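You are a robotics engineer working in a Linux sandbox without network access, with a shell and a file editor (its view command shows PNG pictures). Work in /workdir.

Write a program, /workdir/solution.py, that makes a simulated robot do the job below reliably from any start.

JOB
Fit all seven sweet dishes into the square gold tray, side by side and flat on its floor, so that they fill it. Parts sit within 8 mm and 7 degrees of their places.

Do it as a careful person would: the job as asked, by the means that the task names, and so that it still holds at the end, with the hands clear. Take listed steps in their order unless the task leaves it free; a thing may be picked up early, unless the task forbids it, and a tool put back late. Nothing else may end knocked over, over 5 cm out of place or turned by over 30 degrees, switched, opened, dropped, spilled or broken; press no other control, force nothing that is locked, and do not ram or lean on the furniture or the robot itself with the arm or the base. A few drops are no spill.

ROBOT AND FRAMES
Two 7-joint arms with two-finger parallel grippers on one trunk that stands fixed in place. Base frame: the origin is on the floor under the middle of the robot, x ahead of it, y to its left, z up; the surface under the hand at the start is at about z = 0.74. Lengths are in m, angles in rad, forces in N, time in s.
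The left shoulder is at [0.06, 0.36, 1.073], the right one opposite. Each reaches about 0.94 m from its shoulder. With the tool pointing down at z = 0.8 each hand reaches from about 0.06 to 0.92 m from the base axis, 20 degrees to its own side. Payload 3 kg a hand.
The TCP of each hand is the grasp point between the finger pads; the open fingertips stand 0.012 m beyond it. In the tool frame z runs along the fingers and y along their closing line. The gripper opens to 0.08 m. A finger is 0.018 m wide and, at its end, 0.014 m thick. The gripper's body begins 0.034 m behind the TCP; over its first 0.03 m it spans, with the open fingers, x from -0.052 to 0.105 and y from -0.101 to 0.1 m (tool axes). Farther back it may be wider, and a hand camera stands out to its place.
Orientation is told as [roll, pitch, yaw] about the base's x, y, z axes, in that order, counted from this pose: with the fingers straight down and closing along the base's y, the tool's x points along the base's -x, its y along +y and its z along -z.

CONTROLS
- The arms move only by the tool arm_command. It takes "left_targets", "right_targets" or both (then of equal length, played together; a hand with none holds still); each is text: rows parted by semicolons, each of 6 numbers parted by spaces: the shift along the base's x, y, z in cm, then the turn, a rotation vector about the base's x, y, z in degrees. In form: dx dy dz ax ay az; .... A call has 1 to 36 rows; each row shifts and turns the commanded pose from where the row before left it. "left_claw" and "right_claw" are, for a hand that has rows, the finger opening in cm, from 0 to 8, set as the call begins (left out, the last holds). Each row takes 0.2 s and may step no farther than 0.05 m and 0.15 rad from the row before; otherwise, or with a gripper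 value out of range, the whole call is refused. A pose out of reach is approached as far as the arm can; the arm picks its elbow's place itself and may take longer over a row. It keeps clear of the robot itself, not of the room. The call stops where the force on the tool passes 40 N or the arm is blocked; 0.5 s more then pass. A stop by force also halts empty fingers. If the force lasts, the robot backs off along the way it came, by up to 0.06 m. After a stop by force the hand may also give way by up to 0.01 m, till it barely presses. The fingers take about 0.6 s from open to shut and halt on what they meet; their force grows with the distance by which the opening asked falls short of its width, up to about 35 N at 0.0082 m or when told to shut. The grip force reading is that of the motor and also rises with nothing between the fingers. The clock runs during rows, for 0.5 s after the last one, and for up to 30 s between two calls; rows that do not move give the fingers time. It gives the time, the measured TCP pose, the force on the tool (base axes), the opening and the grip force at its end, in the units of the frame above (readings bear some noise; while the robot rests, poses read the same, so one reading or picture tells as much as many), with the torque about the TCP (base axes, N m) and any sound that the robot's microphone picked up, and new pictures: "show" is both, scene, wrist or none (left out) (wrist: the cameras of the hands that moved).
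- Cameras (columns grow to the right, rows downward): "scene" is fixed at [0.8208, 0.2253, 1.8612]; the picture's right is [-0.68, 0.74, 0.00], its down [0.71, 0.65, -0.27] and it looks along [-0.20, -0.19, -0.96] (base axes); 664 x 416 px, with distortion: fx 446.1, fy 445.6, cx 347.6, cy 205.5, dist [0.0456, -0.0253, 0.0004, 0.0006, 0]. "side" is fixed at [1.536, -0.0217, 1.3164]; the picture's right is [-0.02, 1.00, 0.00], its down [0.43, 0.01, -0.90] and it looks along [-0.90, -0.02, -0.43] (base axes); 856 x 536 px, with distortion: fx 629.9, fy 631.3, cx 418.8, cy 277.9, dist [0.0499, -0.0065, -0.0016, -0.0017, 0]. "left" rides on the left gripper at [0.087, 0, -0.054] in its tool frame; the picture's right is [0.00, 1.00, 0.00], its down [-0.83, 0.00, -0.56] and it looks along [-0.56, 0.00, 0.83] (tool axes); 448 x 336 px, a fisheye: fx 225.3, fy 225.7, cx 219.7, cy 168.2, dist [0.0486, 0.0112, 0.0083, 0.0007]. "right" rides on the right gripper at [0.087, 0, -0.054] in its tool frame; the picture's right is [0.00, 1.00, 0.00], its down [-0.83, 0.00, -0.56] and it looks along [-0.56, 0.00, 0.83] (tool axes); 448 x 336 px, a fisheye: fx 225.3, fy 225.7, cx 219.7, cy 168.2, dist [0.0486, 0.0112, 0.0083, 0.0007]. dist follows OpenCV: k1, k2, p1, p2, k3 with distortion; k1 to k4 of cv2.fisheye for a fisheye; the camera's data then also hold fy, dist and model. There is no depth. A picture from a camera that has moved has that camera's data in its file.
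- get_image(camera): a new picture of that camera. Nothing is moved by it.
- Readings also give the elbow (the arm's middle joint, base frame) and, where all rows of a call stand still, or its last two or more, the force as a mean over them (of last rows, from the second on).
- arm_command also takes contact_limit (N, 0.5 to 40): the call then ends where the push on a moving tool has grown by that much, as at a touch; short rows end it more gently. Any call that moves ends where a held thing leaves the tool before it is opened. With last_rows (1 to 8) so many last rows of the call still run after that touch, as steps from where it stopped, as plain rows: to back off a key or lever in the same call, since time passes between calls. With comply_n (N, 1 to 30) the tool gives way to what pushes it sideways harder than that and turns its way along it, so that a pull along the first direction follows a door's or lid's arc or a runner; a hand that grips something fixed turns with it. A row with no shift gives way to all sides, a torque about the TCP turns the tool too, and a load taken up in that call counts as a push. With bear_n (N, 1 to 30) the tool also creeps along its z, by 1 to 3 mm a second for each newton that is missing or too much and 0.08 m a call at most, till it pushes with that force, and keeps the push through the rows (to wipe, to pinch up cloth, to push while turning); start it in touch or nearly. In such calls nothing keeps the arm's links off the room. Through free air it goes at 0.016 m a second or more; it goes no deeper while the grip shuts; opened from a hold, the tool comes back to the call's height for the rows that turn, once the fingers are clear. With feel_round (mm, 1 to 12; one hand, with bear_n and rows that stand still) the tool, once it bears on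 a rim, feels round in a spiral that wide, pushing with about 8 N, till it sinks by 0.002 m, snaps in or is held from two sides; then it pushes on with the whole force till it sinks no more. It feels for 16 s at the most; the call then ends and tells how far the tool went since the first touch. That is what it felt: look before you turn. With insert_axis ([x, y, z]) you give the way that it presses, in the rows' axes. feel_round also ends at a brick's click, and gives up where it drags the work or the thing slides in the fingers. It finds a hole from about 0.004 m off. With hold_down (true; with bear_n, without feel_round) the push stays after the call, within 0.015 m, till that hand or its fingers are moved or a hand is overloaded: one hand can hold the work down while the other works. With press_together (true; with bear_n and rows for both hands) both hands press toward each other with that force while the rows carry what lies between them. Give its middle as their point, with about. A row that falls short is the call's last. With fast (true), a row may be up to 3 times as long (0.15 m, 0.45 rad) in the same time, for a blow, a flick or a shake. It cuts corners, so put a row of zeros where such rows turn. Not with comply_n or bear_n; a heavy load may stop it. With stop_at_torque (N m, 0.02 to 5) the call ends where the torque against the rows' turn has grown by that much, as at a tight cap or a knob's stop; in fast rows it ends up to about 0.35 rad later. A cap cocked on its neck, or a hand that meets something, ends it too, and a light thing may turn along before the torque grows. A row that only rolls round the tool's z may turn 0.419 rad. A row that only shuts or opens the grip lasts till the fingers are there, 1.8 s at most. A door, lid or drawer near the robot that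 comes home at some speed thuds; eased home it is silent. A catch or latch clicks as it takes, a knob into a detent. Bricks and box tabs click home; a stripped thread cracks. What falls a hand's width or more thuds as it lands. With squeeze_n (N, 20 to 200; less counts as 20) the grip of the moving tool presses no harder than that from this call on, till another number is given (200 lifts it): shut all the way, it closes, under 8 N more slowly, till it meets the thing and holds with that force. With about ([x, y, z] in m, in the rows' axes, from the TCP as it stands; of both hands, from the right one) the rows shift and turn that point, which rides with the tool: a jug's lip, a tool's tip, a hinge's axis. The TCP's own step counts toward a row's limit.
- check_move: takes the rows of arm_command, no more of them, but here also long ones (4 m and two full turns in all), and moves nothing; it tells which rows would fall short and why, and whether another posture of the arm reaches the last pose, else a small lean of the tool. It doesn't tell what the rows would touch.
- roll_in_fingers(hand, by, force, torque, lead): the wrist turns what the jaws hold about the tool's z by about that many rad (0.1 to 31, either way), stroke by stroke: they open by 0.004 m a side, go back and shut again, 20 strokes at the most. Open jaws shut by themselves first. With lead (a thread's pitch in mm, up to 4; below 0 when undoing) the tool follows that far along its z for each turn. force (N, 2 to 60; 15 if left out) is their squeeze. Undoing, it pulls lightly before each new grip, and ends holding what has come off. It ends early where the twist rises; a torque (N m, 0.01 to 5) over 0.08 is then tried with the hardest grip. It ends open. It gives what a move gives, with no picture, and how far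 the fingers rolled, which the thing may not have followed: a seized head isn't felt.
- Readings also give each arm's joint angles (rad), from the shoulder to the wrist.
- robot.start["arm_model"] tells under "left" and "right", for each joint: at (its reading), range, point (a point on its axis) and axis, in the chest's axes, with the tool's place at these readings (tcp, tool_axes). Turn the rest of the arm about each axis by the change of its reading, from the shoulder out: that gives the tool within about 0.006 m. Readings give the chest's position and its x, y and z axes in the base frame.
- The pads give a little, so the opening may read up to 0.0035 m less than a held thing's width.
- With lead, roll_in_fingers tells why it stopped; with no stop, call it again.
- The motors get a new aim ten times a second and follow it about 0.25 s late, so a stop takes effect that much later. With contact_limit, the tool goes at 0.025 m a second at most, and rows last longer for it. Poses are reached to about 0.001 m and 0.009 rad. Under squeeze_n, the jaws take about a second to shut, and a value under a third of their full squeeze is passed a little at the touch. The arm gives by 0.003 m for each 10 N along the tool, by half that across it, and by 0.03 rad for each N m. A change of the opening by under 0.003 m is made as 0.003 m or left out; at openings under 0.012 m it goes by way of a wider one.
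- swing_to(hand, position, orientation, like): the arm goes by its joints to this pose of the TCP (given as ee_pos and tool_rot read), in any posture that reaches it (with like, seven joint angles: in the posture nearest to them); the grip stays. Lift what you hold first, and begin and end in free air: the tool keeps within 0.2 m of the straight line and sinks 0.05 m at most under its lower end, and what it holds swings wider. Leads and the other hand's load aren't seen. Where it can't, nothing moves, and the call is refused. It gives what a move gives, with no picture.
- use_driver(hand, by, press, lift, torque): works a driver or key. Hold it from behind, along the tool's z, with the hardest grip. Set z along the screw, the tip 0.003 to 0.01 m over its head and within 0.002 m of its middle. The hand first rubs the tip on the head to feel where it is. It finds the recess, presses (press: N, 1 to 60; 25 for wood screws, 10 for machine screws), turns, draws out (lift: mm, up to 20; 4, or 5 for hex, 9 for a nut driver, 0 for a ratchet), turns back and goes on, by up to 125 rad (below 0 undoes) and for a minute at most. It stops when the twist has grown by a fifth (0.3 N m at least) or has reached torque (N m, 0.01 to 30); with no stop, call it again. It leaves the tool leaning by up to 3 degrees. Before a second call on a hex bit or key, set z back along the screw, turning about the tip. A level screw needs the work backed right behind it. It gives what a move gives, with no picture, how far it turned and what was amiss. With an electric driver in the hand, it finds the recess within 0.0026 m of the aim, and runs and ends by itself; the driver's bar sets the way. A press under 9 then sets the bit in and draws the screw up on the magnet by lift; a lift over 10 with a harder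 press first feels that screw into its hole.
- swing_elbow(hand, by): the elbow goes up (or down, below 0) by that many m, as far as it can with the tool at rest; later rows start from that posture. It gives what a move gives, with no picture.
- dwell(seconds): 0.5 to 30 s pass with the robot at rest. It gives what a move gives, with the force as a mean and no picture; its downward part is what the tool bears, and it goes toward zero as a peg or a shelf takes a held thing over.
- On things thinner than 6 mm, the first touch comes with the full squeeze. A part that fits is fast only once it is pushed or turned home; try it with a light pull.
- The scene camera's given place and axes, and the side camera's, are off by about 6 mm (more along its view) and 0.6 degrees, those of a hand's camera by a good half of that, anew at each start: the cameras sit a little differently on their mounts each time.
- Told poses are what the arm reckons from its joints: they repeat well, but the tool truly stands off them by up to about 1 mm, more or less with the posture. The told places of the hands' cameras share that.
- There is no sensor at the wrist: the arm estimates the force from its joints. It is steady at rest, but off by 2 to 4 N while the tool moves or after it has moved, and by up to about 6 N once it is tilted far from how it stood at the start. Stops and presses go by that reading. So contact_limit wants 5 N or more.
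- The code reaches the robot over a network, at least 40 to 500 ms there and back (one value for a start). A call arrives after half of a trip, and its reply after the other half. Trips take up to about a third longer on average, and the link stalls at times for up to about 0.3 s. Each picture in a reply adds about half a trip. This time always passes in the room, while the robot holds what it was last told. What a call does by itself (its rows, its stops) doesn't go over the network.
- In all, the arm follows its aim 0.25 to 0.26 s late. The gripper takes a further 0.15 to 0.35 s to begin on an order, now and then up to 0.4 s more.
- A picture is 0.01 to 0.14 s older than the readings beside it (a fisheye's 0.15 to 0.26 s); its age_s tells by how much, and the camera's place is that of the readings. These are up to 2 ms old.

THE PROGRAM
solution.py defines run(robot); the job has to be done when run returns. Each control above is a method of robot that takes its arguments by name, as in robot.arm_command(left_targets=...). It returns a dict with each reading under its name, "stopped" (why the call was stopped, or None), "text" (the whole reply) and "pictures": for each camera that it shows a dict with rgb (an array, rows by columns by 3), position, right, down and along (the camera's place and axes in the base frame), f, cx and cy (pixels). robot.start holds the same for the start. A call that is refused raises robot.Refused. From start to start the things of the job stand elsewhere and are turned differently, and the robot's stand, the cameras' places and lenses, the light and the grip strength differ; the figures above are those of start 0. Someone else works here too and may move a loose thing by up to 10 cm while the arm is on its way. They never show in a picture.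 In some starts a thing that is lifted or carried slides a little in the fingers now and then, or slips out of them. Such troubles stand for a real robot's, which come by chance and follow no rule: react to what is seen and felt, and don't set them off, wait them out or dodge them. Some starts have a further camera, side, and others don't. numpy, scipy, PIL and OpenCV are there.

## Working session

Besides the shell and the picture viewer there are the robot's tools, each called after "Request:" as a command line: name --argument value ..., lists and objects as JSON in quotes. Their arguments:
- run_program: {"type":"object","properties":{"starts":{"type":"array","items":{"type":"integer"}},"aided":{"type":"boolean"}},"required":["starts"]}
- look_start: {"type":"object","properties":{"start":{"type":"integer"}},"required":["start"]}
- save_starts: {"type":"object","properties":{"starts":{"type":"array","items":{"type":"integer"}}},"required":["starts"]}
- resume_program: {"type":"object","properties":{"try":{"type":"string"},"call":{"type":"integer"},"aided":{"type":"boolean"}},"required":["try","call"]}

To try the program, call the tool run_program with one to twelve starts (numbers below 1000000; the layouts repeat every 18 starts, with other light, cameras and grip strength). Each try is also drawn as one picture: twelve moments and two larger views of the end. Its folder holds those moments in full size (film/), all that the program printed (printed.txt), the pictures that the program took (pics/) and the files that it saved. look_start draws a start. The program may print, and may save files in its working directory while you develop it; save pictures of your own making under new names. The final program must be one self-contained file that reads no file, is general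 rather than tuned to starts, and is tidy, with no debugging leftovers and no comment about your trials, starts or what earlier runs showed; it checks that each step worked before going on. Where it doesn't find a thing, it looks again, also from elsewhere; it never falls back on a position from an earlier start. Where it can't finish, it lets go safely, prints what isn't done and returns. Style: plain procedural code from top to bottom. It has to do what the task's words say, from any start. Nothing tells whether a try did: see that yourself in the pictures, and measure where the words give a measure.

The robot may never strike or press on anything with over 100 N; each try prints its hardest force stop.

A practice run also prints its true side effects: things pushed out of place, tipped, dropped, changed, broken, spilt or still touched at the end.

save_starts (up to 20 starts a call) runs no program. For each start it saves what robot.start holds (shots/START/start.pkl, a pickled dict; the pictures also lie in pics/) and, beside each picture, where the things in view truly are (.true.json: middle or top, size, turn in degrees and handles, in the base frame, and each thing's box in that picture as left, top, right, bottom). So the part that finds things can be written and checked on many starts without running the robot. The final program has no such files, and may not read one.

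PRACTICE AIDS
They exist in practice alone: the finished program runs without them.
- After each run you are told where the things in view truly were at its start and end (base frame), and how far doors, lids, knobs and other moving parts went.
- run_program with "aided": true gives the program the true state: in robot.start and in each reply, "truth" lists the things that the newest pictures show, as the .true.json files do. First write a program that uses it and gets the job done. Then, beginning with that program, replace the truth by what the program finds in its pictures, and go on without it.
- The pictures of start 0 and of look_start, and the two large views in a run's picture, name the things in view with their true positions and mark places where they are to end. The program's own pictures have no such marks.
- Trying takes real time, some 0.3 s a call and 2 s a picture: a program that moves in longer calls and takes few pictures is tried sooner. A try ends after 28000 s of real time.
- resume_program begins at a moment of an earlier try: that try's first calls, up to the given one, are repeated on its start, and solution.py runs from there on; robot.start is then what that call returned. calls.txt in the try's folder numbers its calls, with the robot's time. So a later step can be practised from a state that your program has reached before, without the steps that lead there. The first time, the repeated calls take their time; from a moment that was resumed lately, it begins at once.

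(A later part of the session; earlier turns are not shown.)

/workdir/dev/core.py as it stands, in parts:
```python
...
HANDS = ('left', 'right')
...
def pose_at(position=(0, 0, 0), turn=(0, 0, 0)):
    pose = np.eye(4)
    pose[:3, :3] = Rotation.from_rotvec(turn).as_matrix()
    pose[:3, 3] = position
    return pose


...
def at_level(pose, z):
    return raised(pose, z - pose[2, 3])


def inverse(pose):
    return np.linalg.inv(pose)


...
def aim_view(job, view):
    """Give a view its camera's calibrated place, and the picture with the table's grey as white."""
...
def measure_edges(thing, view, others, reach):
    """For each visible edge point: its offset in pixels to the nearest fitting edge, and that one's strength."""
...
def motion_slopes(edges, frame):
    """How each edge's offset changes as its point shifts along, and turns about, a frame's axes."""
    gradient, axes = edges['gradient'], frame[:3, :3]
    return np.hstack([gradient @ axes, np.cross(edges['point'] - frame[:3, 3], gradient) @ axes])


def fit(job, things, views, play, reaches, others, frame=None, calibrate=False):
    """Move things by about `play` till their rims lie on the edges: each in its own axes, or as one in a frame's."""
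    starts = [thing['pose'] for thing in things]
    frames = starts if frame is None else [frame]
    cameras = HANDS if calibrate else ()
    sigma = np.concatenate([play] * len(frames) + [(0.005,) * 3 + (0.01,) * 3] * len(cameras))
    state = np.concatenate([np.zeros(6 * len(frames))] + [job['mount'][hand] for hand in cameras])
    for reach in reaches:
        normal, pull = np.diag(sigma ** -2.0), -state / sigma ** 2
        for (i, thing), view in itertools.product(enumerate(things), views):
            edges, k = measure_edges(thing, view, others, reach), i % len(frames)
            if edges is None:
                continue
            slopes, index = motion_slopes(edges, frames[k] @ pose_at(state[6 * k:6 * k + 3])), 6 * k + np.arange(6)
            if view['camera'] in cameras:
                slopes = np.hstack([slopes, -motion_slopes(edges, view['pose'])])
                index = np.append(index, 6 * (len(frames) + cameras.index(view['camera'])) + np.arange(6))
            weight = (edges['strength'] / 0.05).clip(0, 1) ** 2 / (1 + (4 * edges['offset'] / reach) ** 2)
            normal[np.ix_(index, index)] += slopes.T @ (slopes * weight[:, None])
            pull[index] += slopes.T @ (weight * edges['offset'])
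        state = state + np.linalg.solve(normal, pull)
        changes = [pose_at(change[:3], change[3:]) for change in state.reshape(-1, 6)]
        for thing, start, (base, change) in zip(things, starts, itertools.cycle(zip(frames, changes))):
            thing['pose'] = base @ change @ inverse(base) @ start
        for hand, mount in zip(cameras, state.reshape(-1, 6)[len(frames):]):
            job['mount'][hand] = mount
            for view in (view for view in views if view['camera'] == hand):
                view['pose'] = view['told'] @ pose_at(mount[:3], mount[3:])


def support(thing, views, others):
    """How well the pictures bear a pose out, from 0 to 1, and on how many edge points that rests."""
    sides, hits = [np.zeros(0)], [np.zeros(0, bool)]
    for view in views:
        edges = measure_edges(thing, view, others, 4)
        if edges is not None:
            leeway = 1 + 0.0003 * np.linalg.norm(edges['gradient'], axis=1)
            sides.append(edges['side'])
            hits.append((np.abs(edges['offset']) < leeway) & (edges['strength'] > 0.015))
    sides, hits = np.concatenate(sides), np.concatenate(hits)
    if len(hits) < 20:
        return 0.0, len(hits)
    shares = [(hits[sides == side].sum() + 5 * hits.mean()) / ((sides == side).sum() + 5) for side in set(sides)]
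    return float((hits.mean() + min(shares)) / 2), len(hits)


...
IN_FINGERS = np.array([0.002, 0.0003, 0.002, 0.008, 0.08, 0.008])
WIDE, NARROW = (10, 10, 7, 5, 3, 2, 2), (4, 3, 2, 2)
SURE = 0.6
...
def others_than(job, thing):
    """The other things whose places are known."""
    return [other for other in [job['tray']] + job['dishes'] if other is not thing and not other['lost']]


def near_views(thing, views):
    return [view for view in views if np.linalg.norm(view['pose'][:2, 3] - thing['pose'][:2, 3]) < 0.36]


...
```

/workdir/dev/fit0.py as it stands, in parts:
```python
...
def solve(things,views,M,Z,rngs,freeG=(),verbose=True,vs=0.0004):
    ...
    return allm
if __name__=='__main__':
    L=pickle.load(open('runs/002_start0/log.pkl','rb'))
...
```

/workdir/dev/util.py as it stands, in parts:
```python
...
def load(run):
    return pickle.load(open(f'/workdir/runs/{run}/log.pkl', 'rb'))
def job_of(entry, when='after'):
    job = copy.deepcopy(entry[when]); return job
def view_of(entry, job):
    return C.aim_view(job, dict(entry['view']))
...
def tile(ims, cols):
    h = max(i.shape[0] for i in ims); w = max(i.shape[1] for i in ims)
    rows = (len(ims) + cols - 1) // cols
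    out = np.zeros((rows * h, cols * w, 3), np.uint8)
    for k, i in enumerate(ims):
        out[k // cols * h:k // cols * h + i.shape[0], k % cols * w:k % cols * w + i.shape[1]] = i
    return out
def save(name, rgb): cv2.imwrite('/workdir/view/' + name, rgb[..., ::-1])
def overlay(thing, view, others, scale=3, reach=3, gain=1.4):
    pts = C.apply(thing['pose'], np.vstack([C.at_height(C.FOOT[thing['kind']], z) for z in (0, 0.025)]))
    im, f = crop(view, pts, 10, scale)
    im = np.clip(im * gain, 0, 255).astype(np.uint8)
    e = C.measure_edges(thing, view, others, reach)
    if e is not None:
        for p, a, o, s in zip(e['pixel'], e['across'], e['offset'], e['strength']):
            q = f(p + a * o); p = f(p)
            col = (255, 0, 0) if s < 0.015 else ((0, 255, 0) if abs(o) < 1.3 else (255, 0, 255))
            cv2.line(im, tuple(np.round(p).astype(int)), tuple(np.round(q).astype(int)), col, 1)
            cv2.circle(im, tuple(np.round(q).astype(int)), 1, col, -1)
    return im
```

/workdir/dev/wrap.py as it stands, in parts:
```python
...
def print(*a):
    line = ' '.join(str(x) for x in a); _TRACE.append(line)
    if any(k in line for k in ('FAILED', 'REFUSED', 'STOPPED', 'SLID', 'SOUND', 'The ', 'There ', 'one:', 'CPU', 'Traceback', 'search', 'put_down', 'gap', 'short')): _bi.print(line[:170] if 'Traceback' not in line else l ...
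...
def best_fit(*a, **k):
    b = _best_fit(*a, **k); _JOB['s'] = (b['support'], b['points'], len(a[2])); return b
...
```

View /workdir/view/a.png

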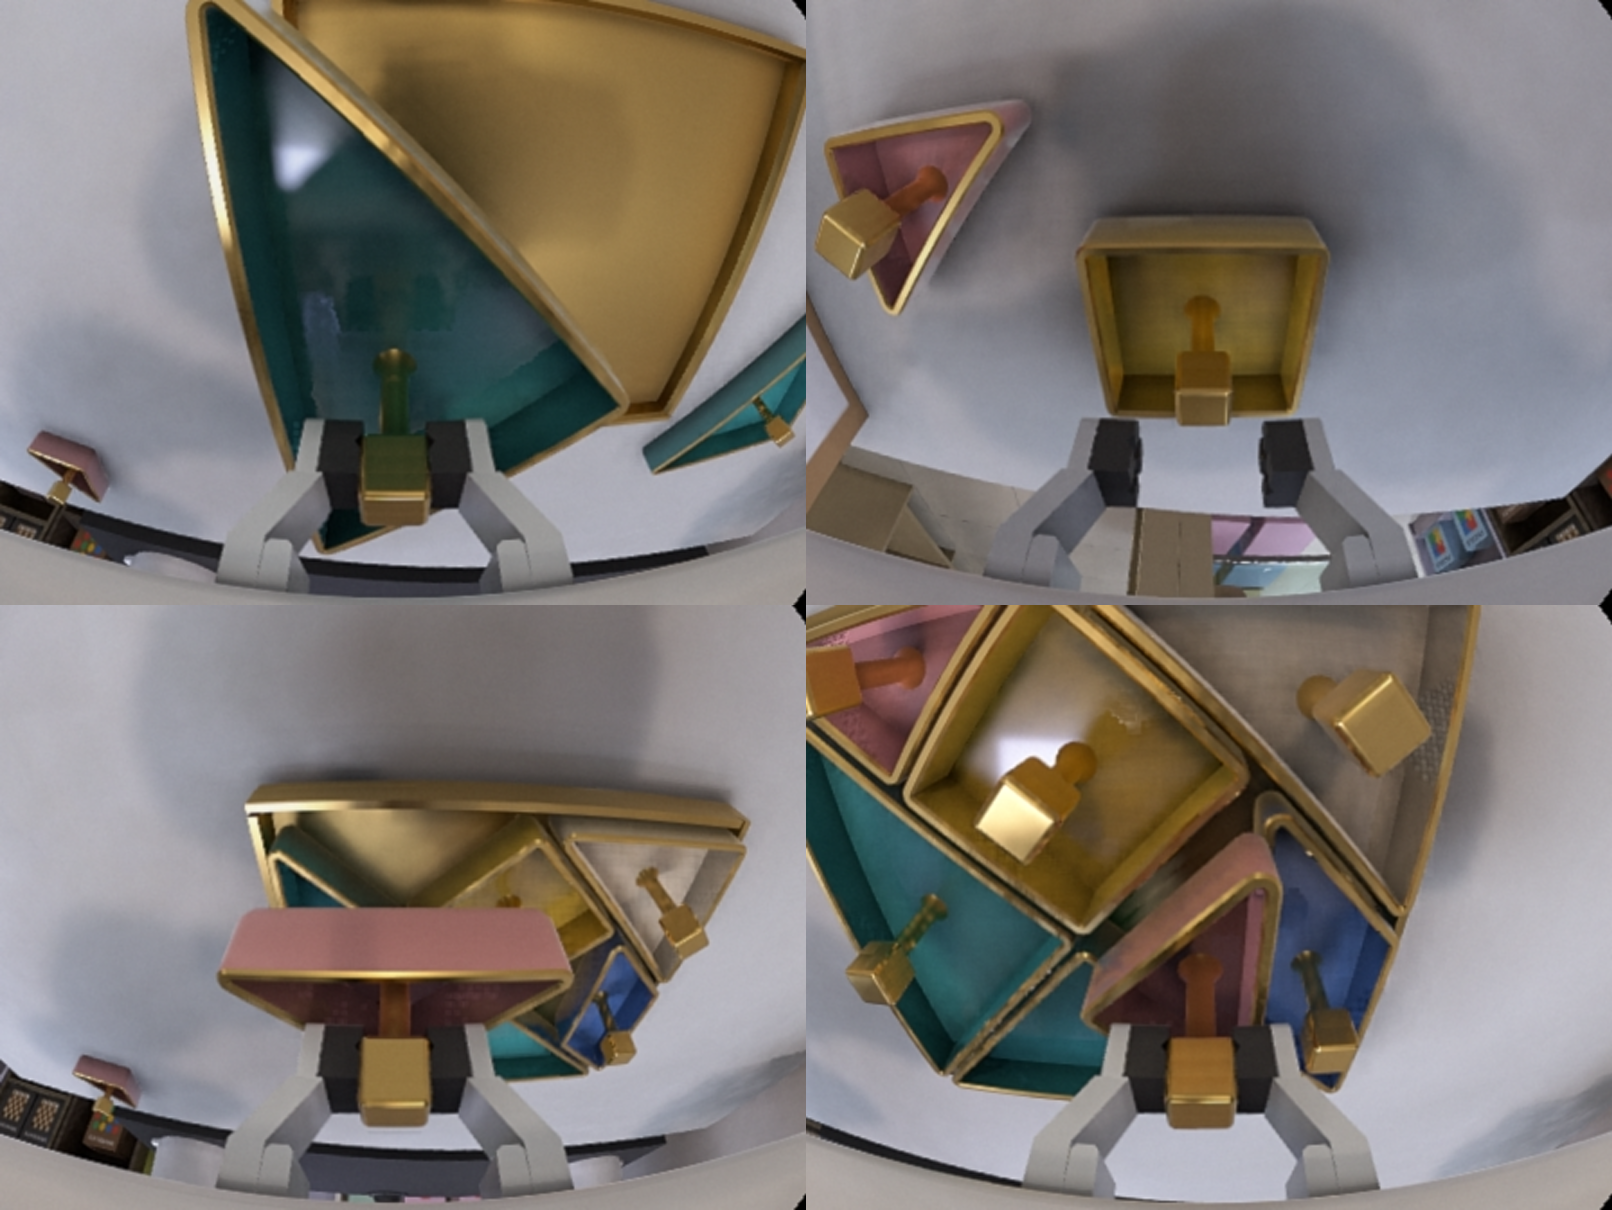

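```bash
cd /workdir; cat > dev/t16b.py <<'E'
from util import *
import sys
L=load(sys.argv[1])
job=job_of(L[15],'before'); views=[view_of(e,job) for e in L[:14]]
things=[job['tray']]+job['dishes']
def report():
    for k,v in enumerate(views):
        out=[]
        for t in things:
            e=C.measure_edges(t,v,things,4)
            if e is None or len(e['offset'])<30: continue
            g=e['strength']>0.03
            if g.sum()>10: out.append('%s %.2f/%d'%(t['kind'][:3],np.median(np.abs(e['offset'][g])),g.sum()))
        print(k,v['camera'],' '.join(out))
def mounts(): print({h:np.round(np.r_[m[:3]*1000,np.degrees(m[3:])],2).tolist() for h,m in job['mount'].items()}, np.round([t['pose'][2,3] for t in things],4))
mounts(); report()
ims=[overlay(job['tray'],v,things,scale=2) for v in views[8:14]]
save('a.png',tile(ims,3))
for i in range(3):
    C.fit(job,things,views,np.array([0.01,0.01,0.004,C.FIXED,C.FIXED,0.1]),C.NARROW*2,things,calibrate=True); mounts()
report()
E
cd dev; python t16b.py 013_start16
```

```text
{'left': [-0.45, -0.25, 1.37, 0.11, 0.42, 0.12], 'right': [-2.51, 0.82, -5.38, -0.09, 0.09, -0.32]} [0.7372 0.7368 0.7372 0.7373 0.7374 0.7374 0.7372 0.7373]
0 left tra 0.46/295 lar 0.55/295 squ 0.24/122 sma 0.56/101 sma 0.26/102
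1 left tra 0.79/119 lar 0.45/190 squ 0.36/105 sma 0.13/120
2 left tra 0.17/352 lar 0.09/179 squ 0.70/90 sma 0.31/87
3 left tra 0.47/416 lar 0.28/159 lar 0.70/284 sla 0.84/172 squ 0.47/127 sma 0.59/101 sma 0.43/101
4 right tra 0.20/267 lar 0.46/238 med 0.42/196 sla 0.87/141
5 right tra 0.30/157 lar 0.54/77 sla 0.47/188
6 right tra 0.16/354 lar 0.56/127 lar 0.17/75 sla 0.39/191
7 right tra 0.21/389 lar 0.86/285 lar 0.51/251 med 0.71/167 sma 0.60/69
8 right tra 0.45/526 lar 0.50/175 lar 0.56/292
9 right tra 0.24/439 lar 0.61/194 lar 0.28/103
10 right tra 0.45/525 lar 0.74/144 lar 0.66/103
11 left tra 0.96/511 lar 1.77/30 lar 1.06/125
12 left tra 0.20/480 lar 0.21/272 lar 0.47/239
13 left tra 0.45/537 lar 0.54/192 squ 2.30/61
{'left': [-0.59, 0.07, 0.85, 0.14, 0.46, 0.13], 'right': [-2.43, 1.03, -5.88, -0.09, 0.08, -0.32]} [0.7377 0.7373 0.7378 0.7389 0.7384 0.7383 0.738  0.7384]
{'left': [-0.6, 0.1, 0.79, 0.14, 0.46, 0.14], 'right': [-2.43, 1.05, -5.93, -0.1, 0.08, -0.32]} [0.7378 0.7373 0.7378 0.7391 0.7386 0.7384 0.7381 0.7385]
{'left': [-0.6, 0.1, 0.78, 0.14, 0.46, 0.14], 'right': [-2.42, 1.05, -5.94, -0.1, 0.08, -0.32]} [0.7378 0.7374 0.7378 0.7391 0.7386 0.7384 0.7381 0.7385]
0 left tra 0.43/295 lar 0.54/295 squ 0.22/122 sma 0.57/100 sma 0.22/101
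1 left tra 0.69/119 lar 0.43/190 squ 0.38/104 sma 0.13/120
2 left tra 0.15/352 lar 0.10/179 squ 0.79/91 sma 0.33/87
3 left tra 0.50/416 lar 0.27/159 lar 0.66/285 sla 0.76/174 squ 0.50/129 sma 0.58/101 sma 0.38/101
4 right tra 0.20/267 lar 0.46/238 med 0.40/196 sla 0.95/141
5 right tra 0.30/157 lar 0.53/77 sla 0.47/187
6 right tra 0.18/354 lar 0.56/127 lar 0.18/75 sla 0.38/191
7 right tra 0.22/389 lar 0.82/285 lar 0.49/251 med 0.71/165 sma 0.52/68
8 right tra 0.44/525 lar 0.47/175 lar 0.57/292
9 right tra 0.26/439 lar 0.61/194 lar 0.29/103
10 right tra 0.43/525 lar 0.76/144 lar 0.64/103
11 left tra 1.00/511 lar 1.81/29 lar 0.98/125
12 left tra 0.22/479 lar 0.25/271 lar 0.53/238
13 left tra 0.50/537 lar 0.53/192 squ 2.34/60
```

View /workdir/view/a.png

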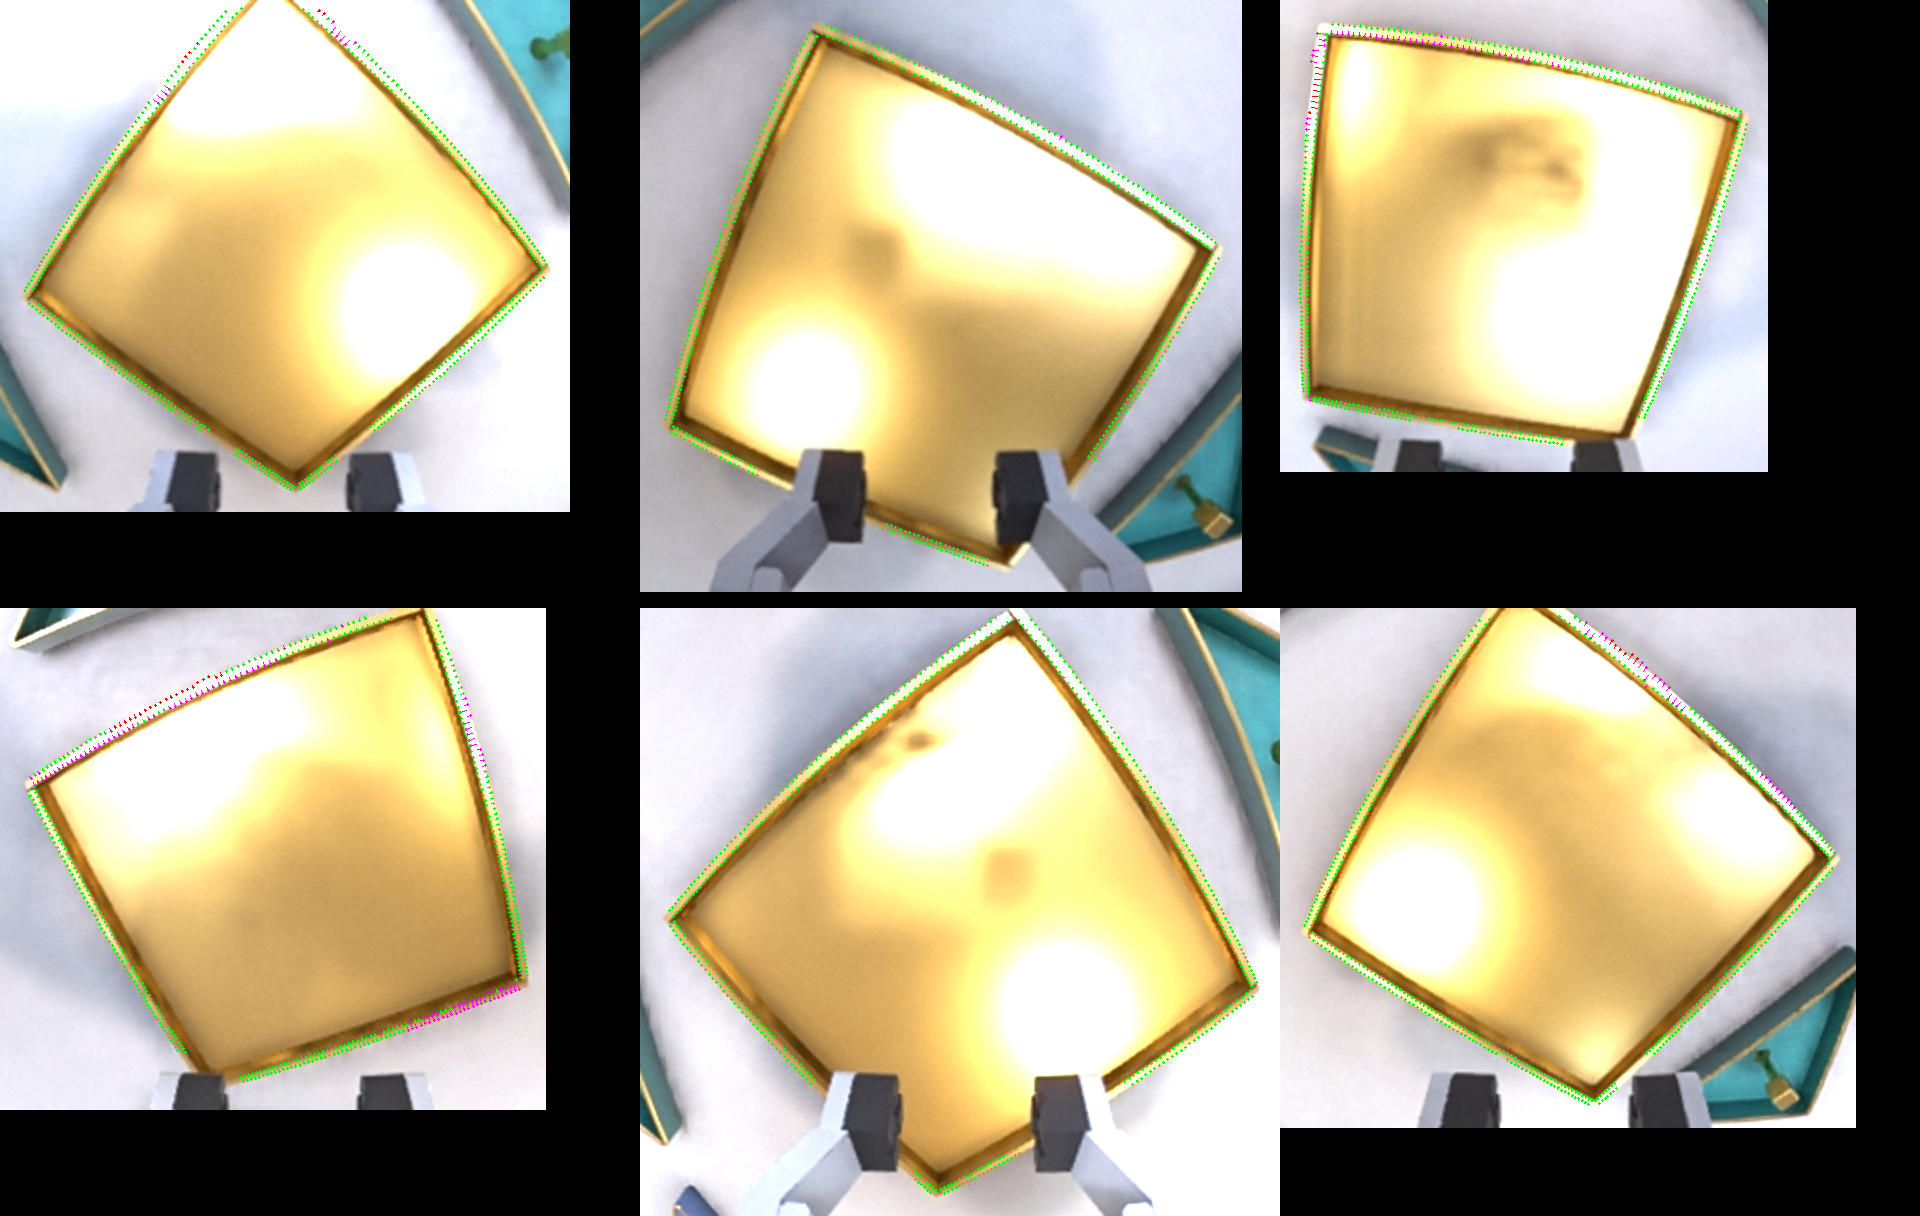

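```bash
cd /workdir; cat > dev/t16c.py <<'E'
from util import *
L=load('013_start16')
ims=[]
for k in (41,50,51,52):
    e=L[k]; job=job_of(e,'before'); v=view_of(e,job)
    d=[d for d in job['dishes'] if d['kind']=='square'][0]
    if k<51:
        b=C.best_fit(job,'square',[d['pose']],[v],C.SLIDING,C.WIDE,C.others_than(job,d)); print(b)
        ims.append(overlay(b,v,C.others_than(job,d),scale=5,reach=4))
    else:
        job=job_of(e,'after'); d=[d for d in job['dishes'] if d['kind']=='square'][0]
        b={'kind':'square','pose':v['tool']@d['grip']}
        ims.append(overlay(b,v,[],scale=4,reach=4))
save('a.png',tile(ims,2))
E
cd dev; python t16c.py
```

```text
{'kind': 'square', 'pose': array([[ 9.84308413e-01, -1.76456647e-01, -1.99780107e-11,
         6.21757883e-01],
       [ 1.76456647e-01,  9.84308413e-01, -6.71868696e-12,
         4.77678107e-01],
       [ 2.08500810e-11,  3.08800731e-12,  1.00000000e+00,
         7.37396303e-01],
       [ 0.00000000e+00,  0.00000000e+00,  0.00000000e+00,
         1.00000000e+00]]), 'support': 0.5861042183622829, 'points': 155}
{'kind': 'square', 'pose': array([[ 9.83518884e-01, -1.80805432e-01, -1.90112890e-10,
         6.21748942e-01],
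       [ 1.80805432e-01,  9.83518884e-01, -1.28691766e-10,
         4.77379346e-01],
       [ 2.10247788e-10,  9.21973384e-11,  1.00000000e+00,
         7.37238646e-01],
       [ 0.00000000e+00,  0.00000000e+00,  0.00000000e+00,
         1.00000000e+00]]), 'support': 0.6182795698924731, 'points': 155}
```

View /workdir/view/a.png

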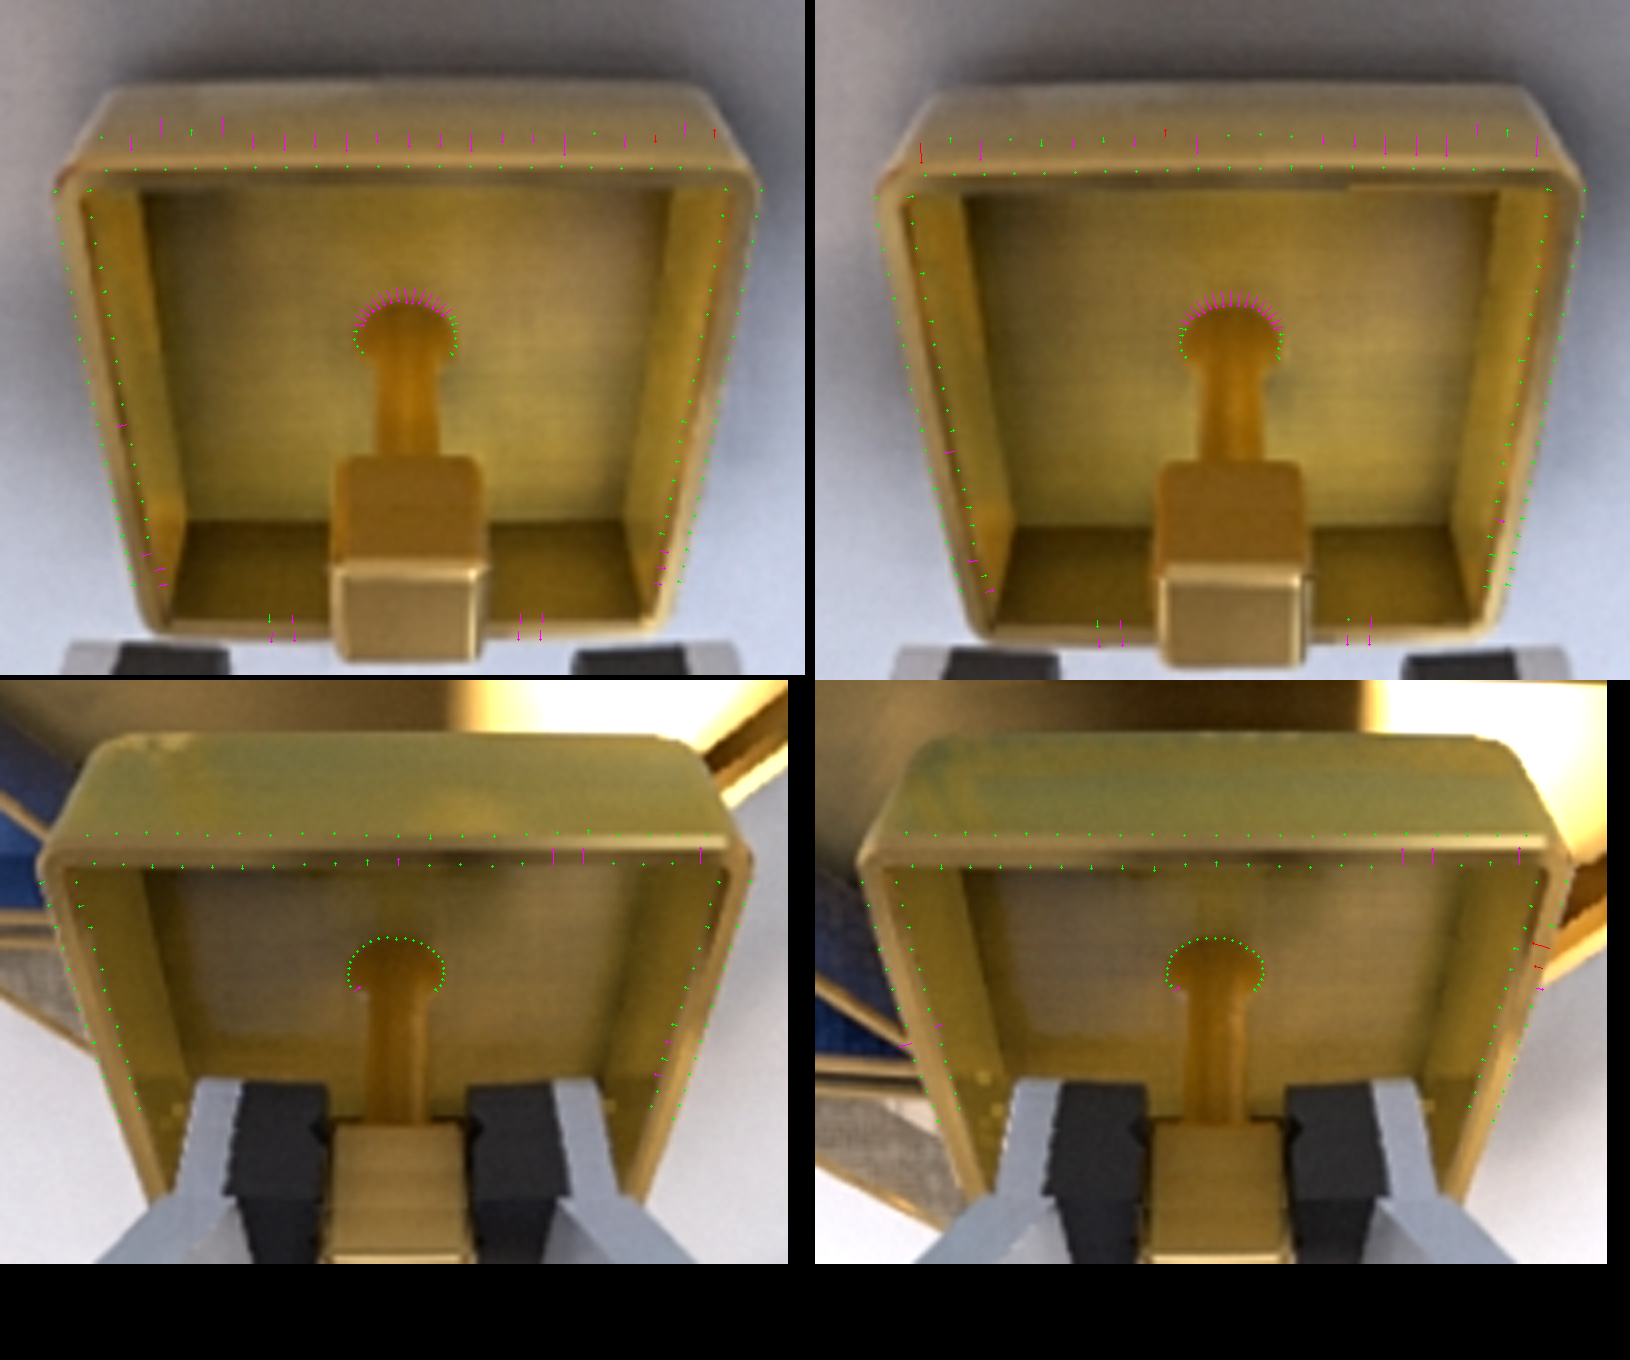

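```bash
cd /workdir; cp dev/core.py dev/core_v3.py; nproc; python - <<'E'
import re
s=open('dev/core.py').read()
old=s[s.index('def fit(job'):s.index('def support(')]
new='''def fit(job, things, views, play, reaches, others, frame=None, calibrate=False):
    """Move things by about `play` till their rims lie on the edges: each in its own axes, or as one in a frame's.

    To calibrate, the cameras may move too: on their mounts, and in each view by what the arm misjudges.
    """
    starts = [thing['pose'] for thing in things]
    frames = starts if frame is None else [frame]
    plays = [play] * len(frames) + ([MOUNT_PLAY] * len(HANDS) + [ARM_PLAY] * len(views) if calibrate else [])
    sigma, state = np.ravel(plays), np.zeros((len(plays), 6))
    mounts, strays = np.split(state[len(frames):], [len(HANDS)])
    if calibrate:
        mounts[:] = [job['mount'][hand] for hand in HANDS]
    for reach in reaches:
        normal, pull = np.diag(sigma ** -2.0), -state.ravel() / sigma ** 2
        for (i, thing), (j, view) in itertools.product(enumerate(things), enumerate(views)):
            edges, blocks = measure_edges(thing, view, others, reach), [i % len(frames)]
            if edges is None:
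                continue
            slopes = motion_slopes(edges, frames[blocks[0]] @ pose_at(state[blocks[0], :3]))
            if calibrate:
                slopes = np.hstack([slopes] + 2 * [-motion_slopes(edges, view['pose'])])
                blocks += [len(frames) + HANDS.index(view['camera']), len(frames) + len(HANDS) + j]
            index = (6 * np.array(blocks)[:, None] + np.arange(6)).ravel()
            weight = (edges['strength'] / 0.05).clip(0, 1) ** 2 / (1 + (4 * edges['offset'] / reach) ** 2)
            normal[np.ix_(index, index)] += slopes.T @ (slopes * weight[:, None])
            pull[index] += slopes.T @ (weight * edges['offset'])
        state += np.linalg.solve(normal, pull).reshape(-1, 6)
        for thing, start, (base, change) in zip(things, starts, itertools.cycle(zip(frames, state))):
            thing['pose'] = base @ pose_at(change[:3], change[3:]) @ inverse(base) @ start
        job['mount'].update(zip(HANDS, mounts))
        for view, stray in zip(views, strays):
            view['pose'] = view['told'] @ pose_at(*np.split(job['mount'][view['camera']] + stray, 2))


'''
s=s.replace(old,new)
s=s.replace("WIDE, NARROW = (10","MOUNT_PLAY = np.repeat((0.005, 0.01), 3)\nARM_PLAY = np.repeat((0.0005, 0.001), 3)\nWIDE, NARROW = (10")
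open('dev/core.py','w').write(s)
E
cat > dev/t_cal.py <<'E'
from util import *
import sys, glob, os
from multiprocessing import Pool
cv2.setNumThreads(1)
def calib(L, zs, arm):
    C.ARM_PLAY=np.repeat(arm,3)
    job=job_of(L[14],'before'); job['mount']={h:np.zeros(6) for h in C.HANDS}
    views=[view_of(e,job) for e in L[:14]]
    tray=job['tray']; things=[tray]+job['dishes']
    for t in things: t['pose']=C.at_level(t['pose'],0.74)
    play=np.array([0.01,0.01,zs,C.FIXED,C.FIXED,0.1])
    C.fit(job,[tray],C.near_views(tray,views),play,(14,14)+C.WIDE,[],calibrate=True)
    views=[C.aim_view(job,v) for v in views]
    for t in things: t['pose']=C.at_level(t['pose'],tray['pose'][2,3])
    C.fit(job,things,views,np.array([0.01,0.01,0.0002,C.FIXED,C.FIXED,0.1]),(6,)+C.NARROW+(2,),things,calibrate=True)
    return job
def one(run):
    L=load(run); out=[run]
    for zs,arm in ((0.002,(1e-6,1e-6)),(0.002,(0.0005,0.001)),(0.0007,(0.0005,0.001)),(0.0001,(0.0005,0.001))):
        job=calib(L,zs,arm)
        zs_=[];
        for e in L[15:]:
            if e['who']!='pick': continue
            j=job_of(e,'after'); j['mount']=job['mount']; v=view_of(e,j)
            d=min(j['dishes'],key=lambda d:np.linalg.norm(d['pose'][:2,3]-v['tool'][:2,3]))
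            b=C.best_fit(j,d['kind'],[C.at_level(d['pose'],job['tray']['pose'][2,3])],[v],np.array([.01,.01,.01,1e-6,1e-6,.1]),C.WIDE,C.others_than(j,d))
            if b['support']>0.75: zs_.append((b['pose'][2,3]-job['tray']['pose'][2,3])*1000)
        out.append('  table %.4f %s dz %s'%(job['tray']['pose'][2,3],{h[0]:np.round(np.r_[m[:3]*1000,np.degrees(m[3:])],1).tolist() for h,m in job['mount'].items()},np.round(zs_,1)))
    return '\n'.join(out)
if __name__=='__main__':
    runs=sorted(os.path.basename(p) for p in glob.glob('/workdir/runs/01[23]_*'))
    with Pool(os.cpu_count()) as p:
        for o in p.imap(one,runs): print(o,flush=True)
E
cd dev; OMP_NUM_THREADS=1 OPENBLAS_NUM_THREADS=1 timeout 560 python t_cal.py
```

```text
2
012_start17
  table 0.7391 {'l': [1.5, 0.7, 0.5, 0.2, -0.5, 0.4], 'r': [-1.3, 0.1, 5.9, -0.2, -0.3, 0.2]} dz []
  table 0.7400 {'l': [1.4, 1.3, -0.3, 0.2, -0.4, 0.4], 'r': [-1.8, 0.6, 5.1, -0.2, -0.2, 0.2]} dz []
  table 0.7401 {'l': [1.4, 1.3, -0.3, 0.2, -0.4, 0.4], 'r': [-1.8, 0.6, 5.0, -0.2, -0.2, 0.2]} dz []
  table 0.7401 {'l': [1.4, 1.3, -0.3, 0.2, -0.4, 0.4], 'r': [-1.8, 0.6, 5.0, -0.2, -0.2, 0.2]} dz []
012_start6
  table 0.7393 {'l': [4.3, 1.2, -5.3, -0.4, -0.0, -0.2], 'r': [-3.9, 1.1, 1.4, -0.3, -0.2, -0.2]} dz [-0.9  0.9  0.1]
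  table 0.7396 {'l': [4.5, 1.5, -5.6, -0.4, -0.1, -0.2], 'r': [-3.8, 1.6, 1.2, -0.2, -0.2, -0.2]} dz [-0.9  1.2  0.2]
  table 0.7400 {'l': [4.5, 1.7, -5.9, -0.4, -0.1, -0.2], 'r': [-3.8, 1.7, 0.8, -0.2, -0.2, -0.2]} dz [-0.9  1.2  0.2]
  table 0.7401 {'l': [4.5, 1.8, -6.1, -0.4, -0.1, -0.2], 'r': [-3.8, 1.8, 0.7, -0.2, -0.2, -0.2]} dz [-0.9  1.1  0.2]
013_start1
  table 0.7395 {'l': [0.2, 0.9, 1.8, -0.1, 0.2, -0.4], 'r': [1.5, -3.2, -4.3, -0.5, -0.3, 0.2]} dz [0.1 0.1 0.1]
  table 0.7402 {'l': [0.4, 1.4, 1.1, -0.0, 0.2, -0.4], 'r': [2.0, -2.9, -4.6, -0.4, -0.4, 0.2]} dz [ 0.2 -0.1  0.2]
  table 0.7401 {'l': [0.4, 1.4, 1.2, -0.0, 0.2, -0.4], 'r': [2.0, -2.9, -4.5, -0.4, -0.4, 0.2]} dz [ 0.2 -0.1  0.2]
  table 0.7400 {'l': [0.4, 1.4, 1.2, -0.0, 0.2, -0.4], 'r': [2.0, -2.9, -4.4, -0.4, -0.4, 0.2]} dz [ 0.2 -0.1  0.2]
013_start10
  table 0.7417 {'l': [0.5, -0.7, 3.5, 0.2, -0.0, 0.1], 'r': [4.0, 0.8, -4.0, 0.1, -0.4, -0.2]} dz []
  table 0.7413 {'l': [0.4, -0.6, 3.8, 0.2, -0.0, 0.2], 'r': [3.8, 1.2, -3.6, 0.2, -0.4, -0.2]} dz []
  table 0.7404 {'l': [0.4, -1.0, 4.7, 0.2, -0.0, 0.2], 'r': [3.8, 0.8, -2.7, 0.2, -0.4, -0.2]} dz []
  table 0.7400 {'l': [0.4, -1.1, 5.0, 0.2, -0.0, 0.2], 'r': [3.8, 0.6, -2.3, 0.2, -0.4, -0.2]} dz []
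013_start11
  table 0.7394 {'l': [3.7, 2.3, -4.3, 0.0, 0.3, -0.2], 'r': [-2.0, -0.5, -0.4, 0.1, 0.3, -0.1]} dz [-0.1  2.9]
  table 0.7396 {'l': [3.6, 2.4, -4.5, 0.0, 0.3, -0.2], 'r': [-2.0, -0.4, -0.5, 0.1, 0.2, -0.1]} dz [-0.1  2.9]
  table 0.7400 {'l': [3.6, 2.6, -4.8, 0.0, 0.3, -0.2], 'r': [-2.0, -0.3, -0.9, 0.1, 0.2, -0.1]} dz [-0.1  2.9]
  table 0.7401 {'l': [3.6, 2.6, -5.0, 0.0, 0.3, -0.2], 'r': [-2.0, -0.2, -1.0, 0.1, 0.2, -0.1]} dz [-0.2  2.9]
013_start13
  table 0.7393 {'l': [0.1, -0.6, 9.5, -0.3, -0.3, -0.4], 'r': [2.6, 1.6, -2.1, -0.3, 0.2, -0.3]} dz [6.9]
  table 0.7401 {'l': [0.2, -0.6, 8.6, -0.4, -0.4, -0.4], 'r': [2.7, 1.4, -2.8, -0.4, 0.2, -0.3]} dz [6.7]
  table 0.7402 {'l': [0.2, -0.6, 8.5, -0.4, -0.4, -0.4], 'r': [2.7, 1.4, -2.9, -0.4, 0.2, -0.3]} dz [6.7]
  table 0.7402 {'l': [0.2, -0.6, 8.5, -0.4, -0.4, -0.4], 'r': [2.7, 1.4, -2.9, -0.4, 0.2, -0.3]} dz [6.7]
013_start14
  table 0.7390 {'l': [1.5, -0.0, 6.9, -0.0, 0.1, 0.0], 'r': [-0.2, -0.2, 3.0, -0.3, 0.3, 0.1]} dz [-1.8 -0.   2.1]
  table 0.7401 {'l': [1.6, 0.8, 5.6, 0.0, 0.1, 0.0], 'r': [0.1, 0.3, 2.0, -0.3, 0.2, 0.1]} dz [-1.6  0.1  2.4]
  table 0.7402 {'l': [1.6, 0.9, 5.6, 0.0, 0.1, 0.0], 'r': [0.1, 0.4, 1.9, -0.3, 0.2, 0.1]} dz [-1.5  0.1  2.4]
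  table 0.7402 {'l': [1.6, 0.9, 5.5, 0.0, 0.1, 0.0], 'r': [0.1, 0.4, 1.8, -0.3, 0.2, 0.1]} dz [-1.7  0.1  2.4]
013_start15
  table 0.7387 {'l': [-0.6, 0.5, -2.8, -0.0, 0.2, -0.1], 'r': [4.2, -4.4, 3.1, 0.1, 0.3, -0.0]} dz [-7.9]
  table 0.7395 {'l': [-0.6, 1.3, -3.7, 0.1, 0.2, -0.1], 'r': [4.5, -3.8, 2.4, 0.1, 0.2, -0.1]} dz [-7.5]
  table 0.7400 {'l': [-0.6, 1.5, -4.1, 0.1, 0.2, -0.1], 'r': [4.5, -3.6, 2.0, 0.1, 0.2, -0.1]} dz [-7.6]
  table 0.7401 {'l': [-0.6, 1.5, -4.3, 0.1, 0.2, -0.1], 'r': [4.5, -3.5, 1.9, 0.1, 0.2, -0.1]} dz [-7.6]
013_start16
  table 0.7372 {'l': [-0.4, -0.2, 1.3, 0.1, 0.4, 0.1], 'r': [-2.5, 0.9, -5.4, -0.1, 0.1, -0.3]} dz [ 0.6 -0.3]
  table 0.7386 {'l': [-0.2, 0.4, 0.2, 0.2, 0.3, 0.1], 'r': [-2.1, 0.9, -6.7, -0.2, 0.0, -0.3]} dz [ 0.1 -0.2]
  table 0.7397 {'l': [-0.2, 0.8, -0.8, 0.2, 0.4, 0.1], 'r': [-2.2, 1.3, -7.7, -0.2, 0.0, -0.3]} dz [ 0.1 -0.2]
  table 0.7401 {'l': [-0.2, 1.0, -1.2, 0.2, 0.4, 0.1], 'r': [-2.2, 1.5, -8.1, -0.2, 0.0, -0.3]} dz [ 0.1 -0.2]
013_start4
  table 0.7407 {'l': [-1.3, -1.1, -2.3, 0.1, -0.6, -0.1], 'r': [-1.1, 0.5, 8.4, -0.1, 0.1, 0.0]} dz [-1.2]
  table 0.7409 {'l': [-1.3, -1.2, -2.4, 0.1, -0.6, -0.1], 'r': [-0.8, 0.9, 8.1, -0.0, 0.0, -0.0]} dz [-1.2]
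  table 0.7403 {'l': [-1.3, -1.4, -1.9, 0.1, -0.6, -0.1], 'r': [-0.8, 0.7, 8.7, -0.0, 0.0, -0.0]} dz [-1.2]
  table 0.7401 {'l': [-1.2, -1.5, -1.7, 0.1, -0.6, -0.1], 'r': [-0.8, 0.6, 8.9, -0.0, 0.0, -0.0]} dz [-1.2]
013_start5
  table 0.7413 {'l': [-1.3, -1.0, 2.8, 0.1, -0.0, -0.2], 'r': [-1.2, -0.9, -1.2, -0.1, -0.4, 0.1]} dz [ 1.8  4.6  0.9 -1. ]
  table 0.7412 {'l': [-1.4, -1.1, 2.8, 0.1, -0.0, -0.2], 'r': [-1.2, -0.5, -1.0, -0.0, -0.4, 0.1]} dz [ 2.1  4.7  0.7 -0.8]
  table 0.7404 {'l': [-1.4, -1.4, 3.5, 0.1, -0.0, -0.2], 'r': [-1.2, -0.9, -0.3, -0.0, -0.4, 0.1]} dz [ 2.1  4.8  0.8 -0.8]
  table 0.7400 {'l': [-1.4, -1.5, 3.8, 0.1, -0.0, -0.2], 'r': [-1.2, -1.0, 0.0, -0.0, -0.4, 0.1]} dz [ 2.1  4.9  0.8 -0.7]
013_start7
  table 0.7379 {'l': [-0.7, -3.4, 5.1, -0.1, 0.1, -0.1], 'r': [-1.6, 0.3, -1.9, -0.4, 0.1, -0.1]} dz [-0.4 -1.3]
  table 0.7398 {'l': [-0.4, -3.0, 2.8, -0.1, 0.1, -0.1], 'r': [-0.7, 1.3, -3.6, -0.3, 0.1, -0.0]} dz [-0.6 -1.5]
  table 0.7401 {'l': [-0.5, -2.9, 2.6, -0.1, 0.1, -0.1], 'r': [-0.7, 1.4, -3.9, -0.3, 0.1, -0.0]} dz [-0.6 -1.5]
  table 0.7402 {'l': [-0.5, -2.9, 2.5, -0.1, 0.1, -0.1], 'r': [-0.7, 1.5, -4.0, -0.3, 0.1, -0.0]} dz [-0.6 -1.5]
013_start8
  table 0.7397 {'l': [-3.9, 0.3, 6.4, 0.3, 0.3, -0.1], 'r': [1.8, 4.0, 5.6, -0.4, 0.1, 0.1]} dz [1.7]
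  table 0.7407 {'l': [-4.0, 1.0, 5.3, 0.4, 0.3, -0.1], 'r': [2.1, 4.0, 4.8, -0.5, 0.1, 0.0]} dz [1.7]
  table 0.7403 {'l': [-4.0, 0.8, 5.6, 0.4, 0.3, -0.1], 'r': [2.1, 3.9, 5.1, -0.5, 0.1, 0.0]} dz [1.7]
  table 0.7402 {'l': [-4.0, 0.8, 5.7, 0.4, 0.3, -0.1], 'r': [2.1, 3.8, 5.2, -0.5, 0.1, 0.0]} dz [1.7]
013_start9
  table 0.7401 {'l': [2.4, 2.0, -3.4, 0.1, 0.2, -0.2], 'r': [2.8, -1.7, -1.7, -0.1, 0.2, -0.1]} dz [-1.6  3.2  0.7 -0.6]
  table 0.7402 {'l': [2.5, 2.1, -3.6, 0.1, 0.2, -0.2], 'r': [3.1, -1.5, -1.7, -0.1, 0.1, -0.1]} dz [-1.6 -1.9  3.1  0.5 -0.5]
  table 0.7402 {'l': [2.5, 2.1, -3.5, 0.1, 0.2, -0.2], 'r': [3.1, -1.5, -1.6, -0.1, 0.1, -0.1]} dz [-1.6 -2.   2.8  0.6 -0.5]
  table 0.7401 {'l': [2.5, 2.1, -3.5, 0.1, 0.2, -0.2], 'r': [3.1, -1.5, -1.6, -0.1, 0.1, -0.1]} dz [-1.5 -2.   2.8  0.5 -0.5]
```

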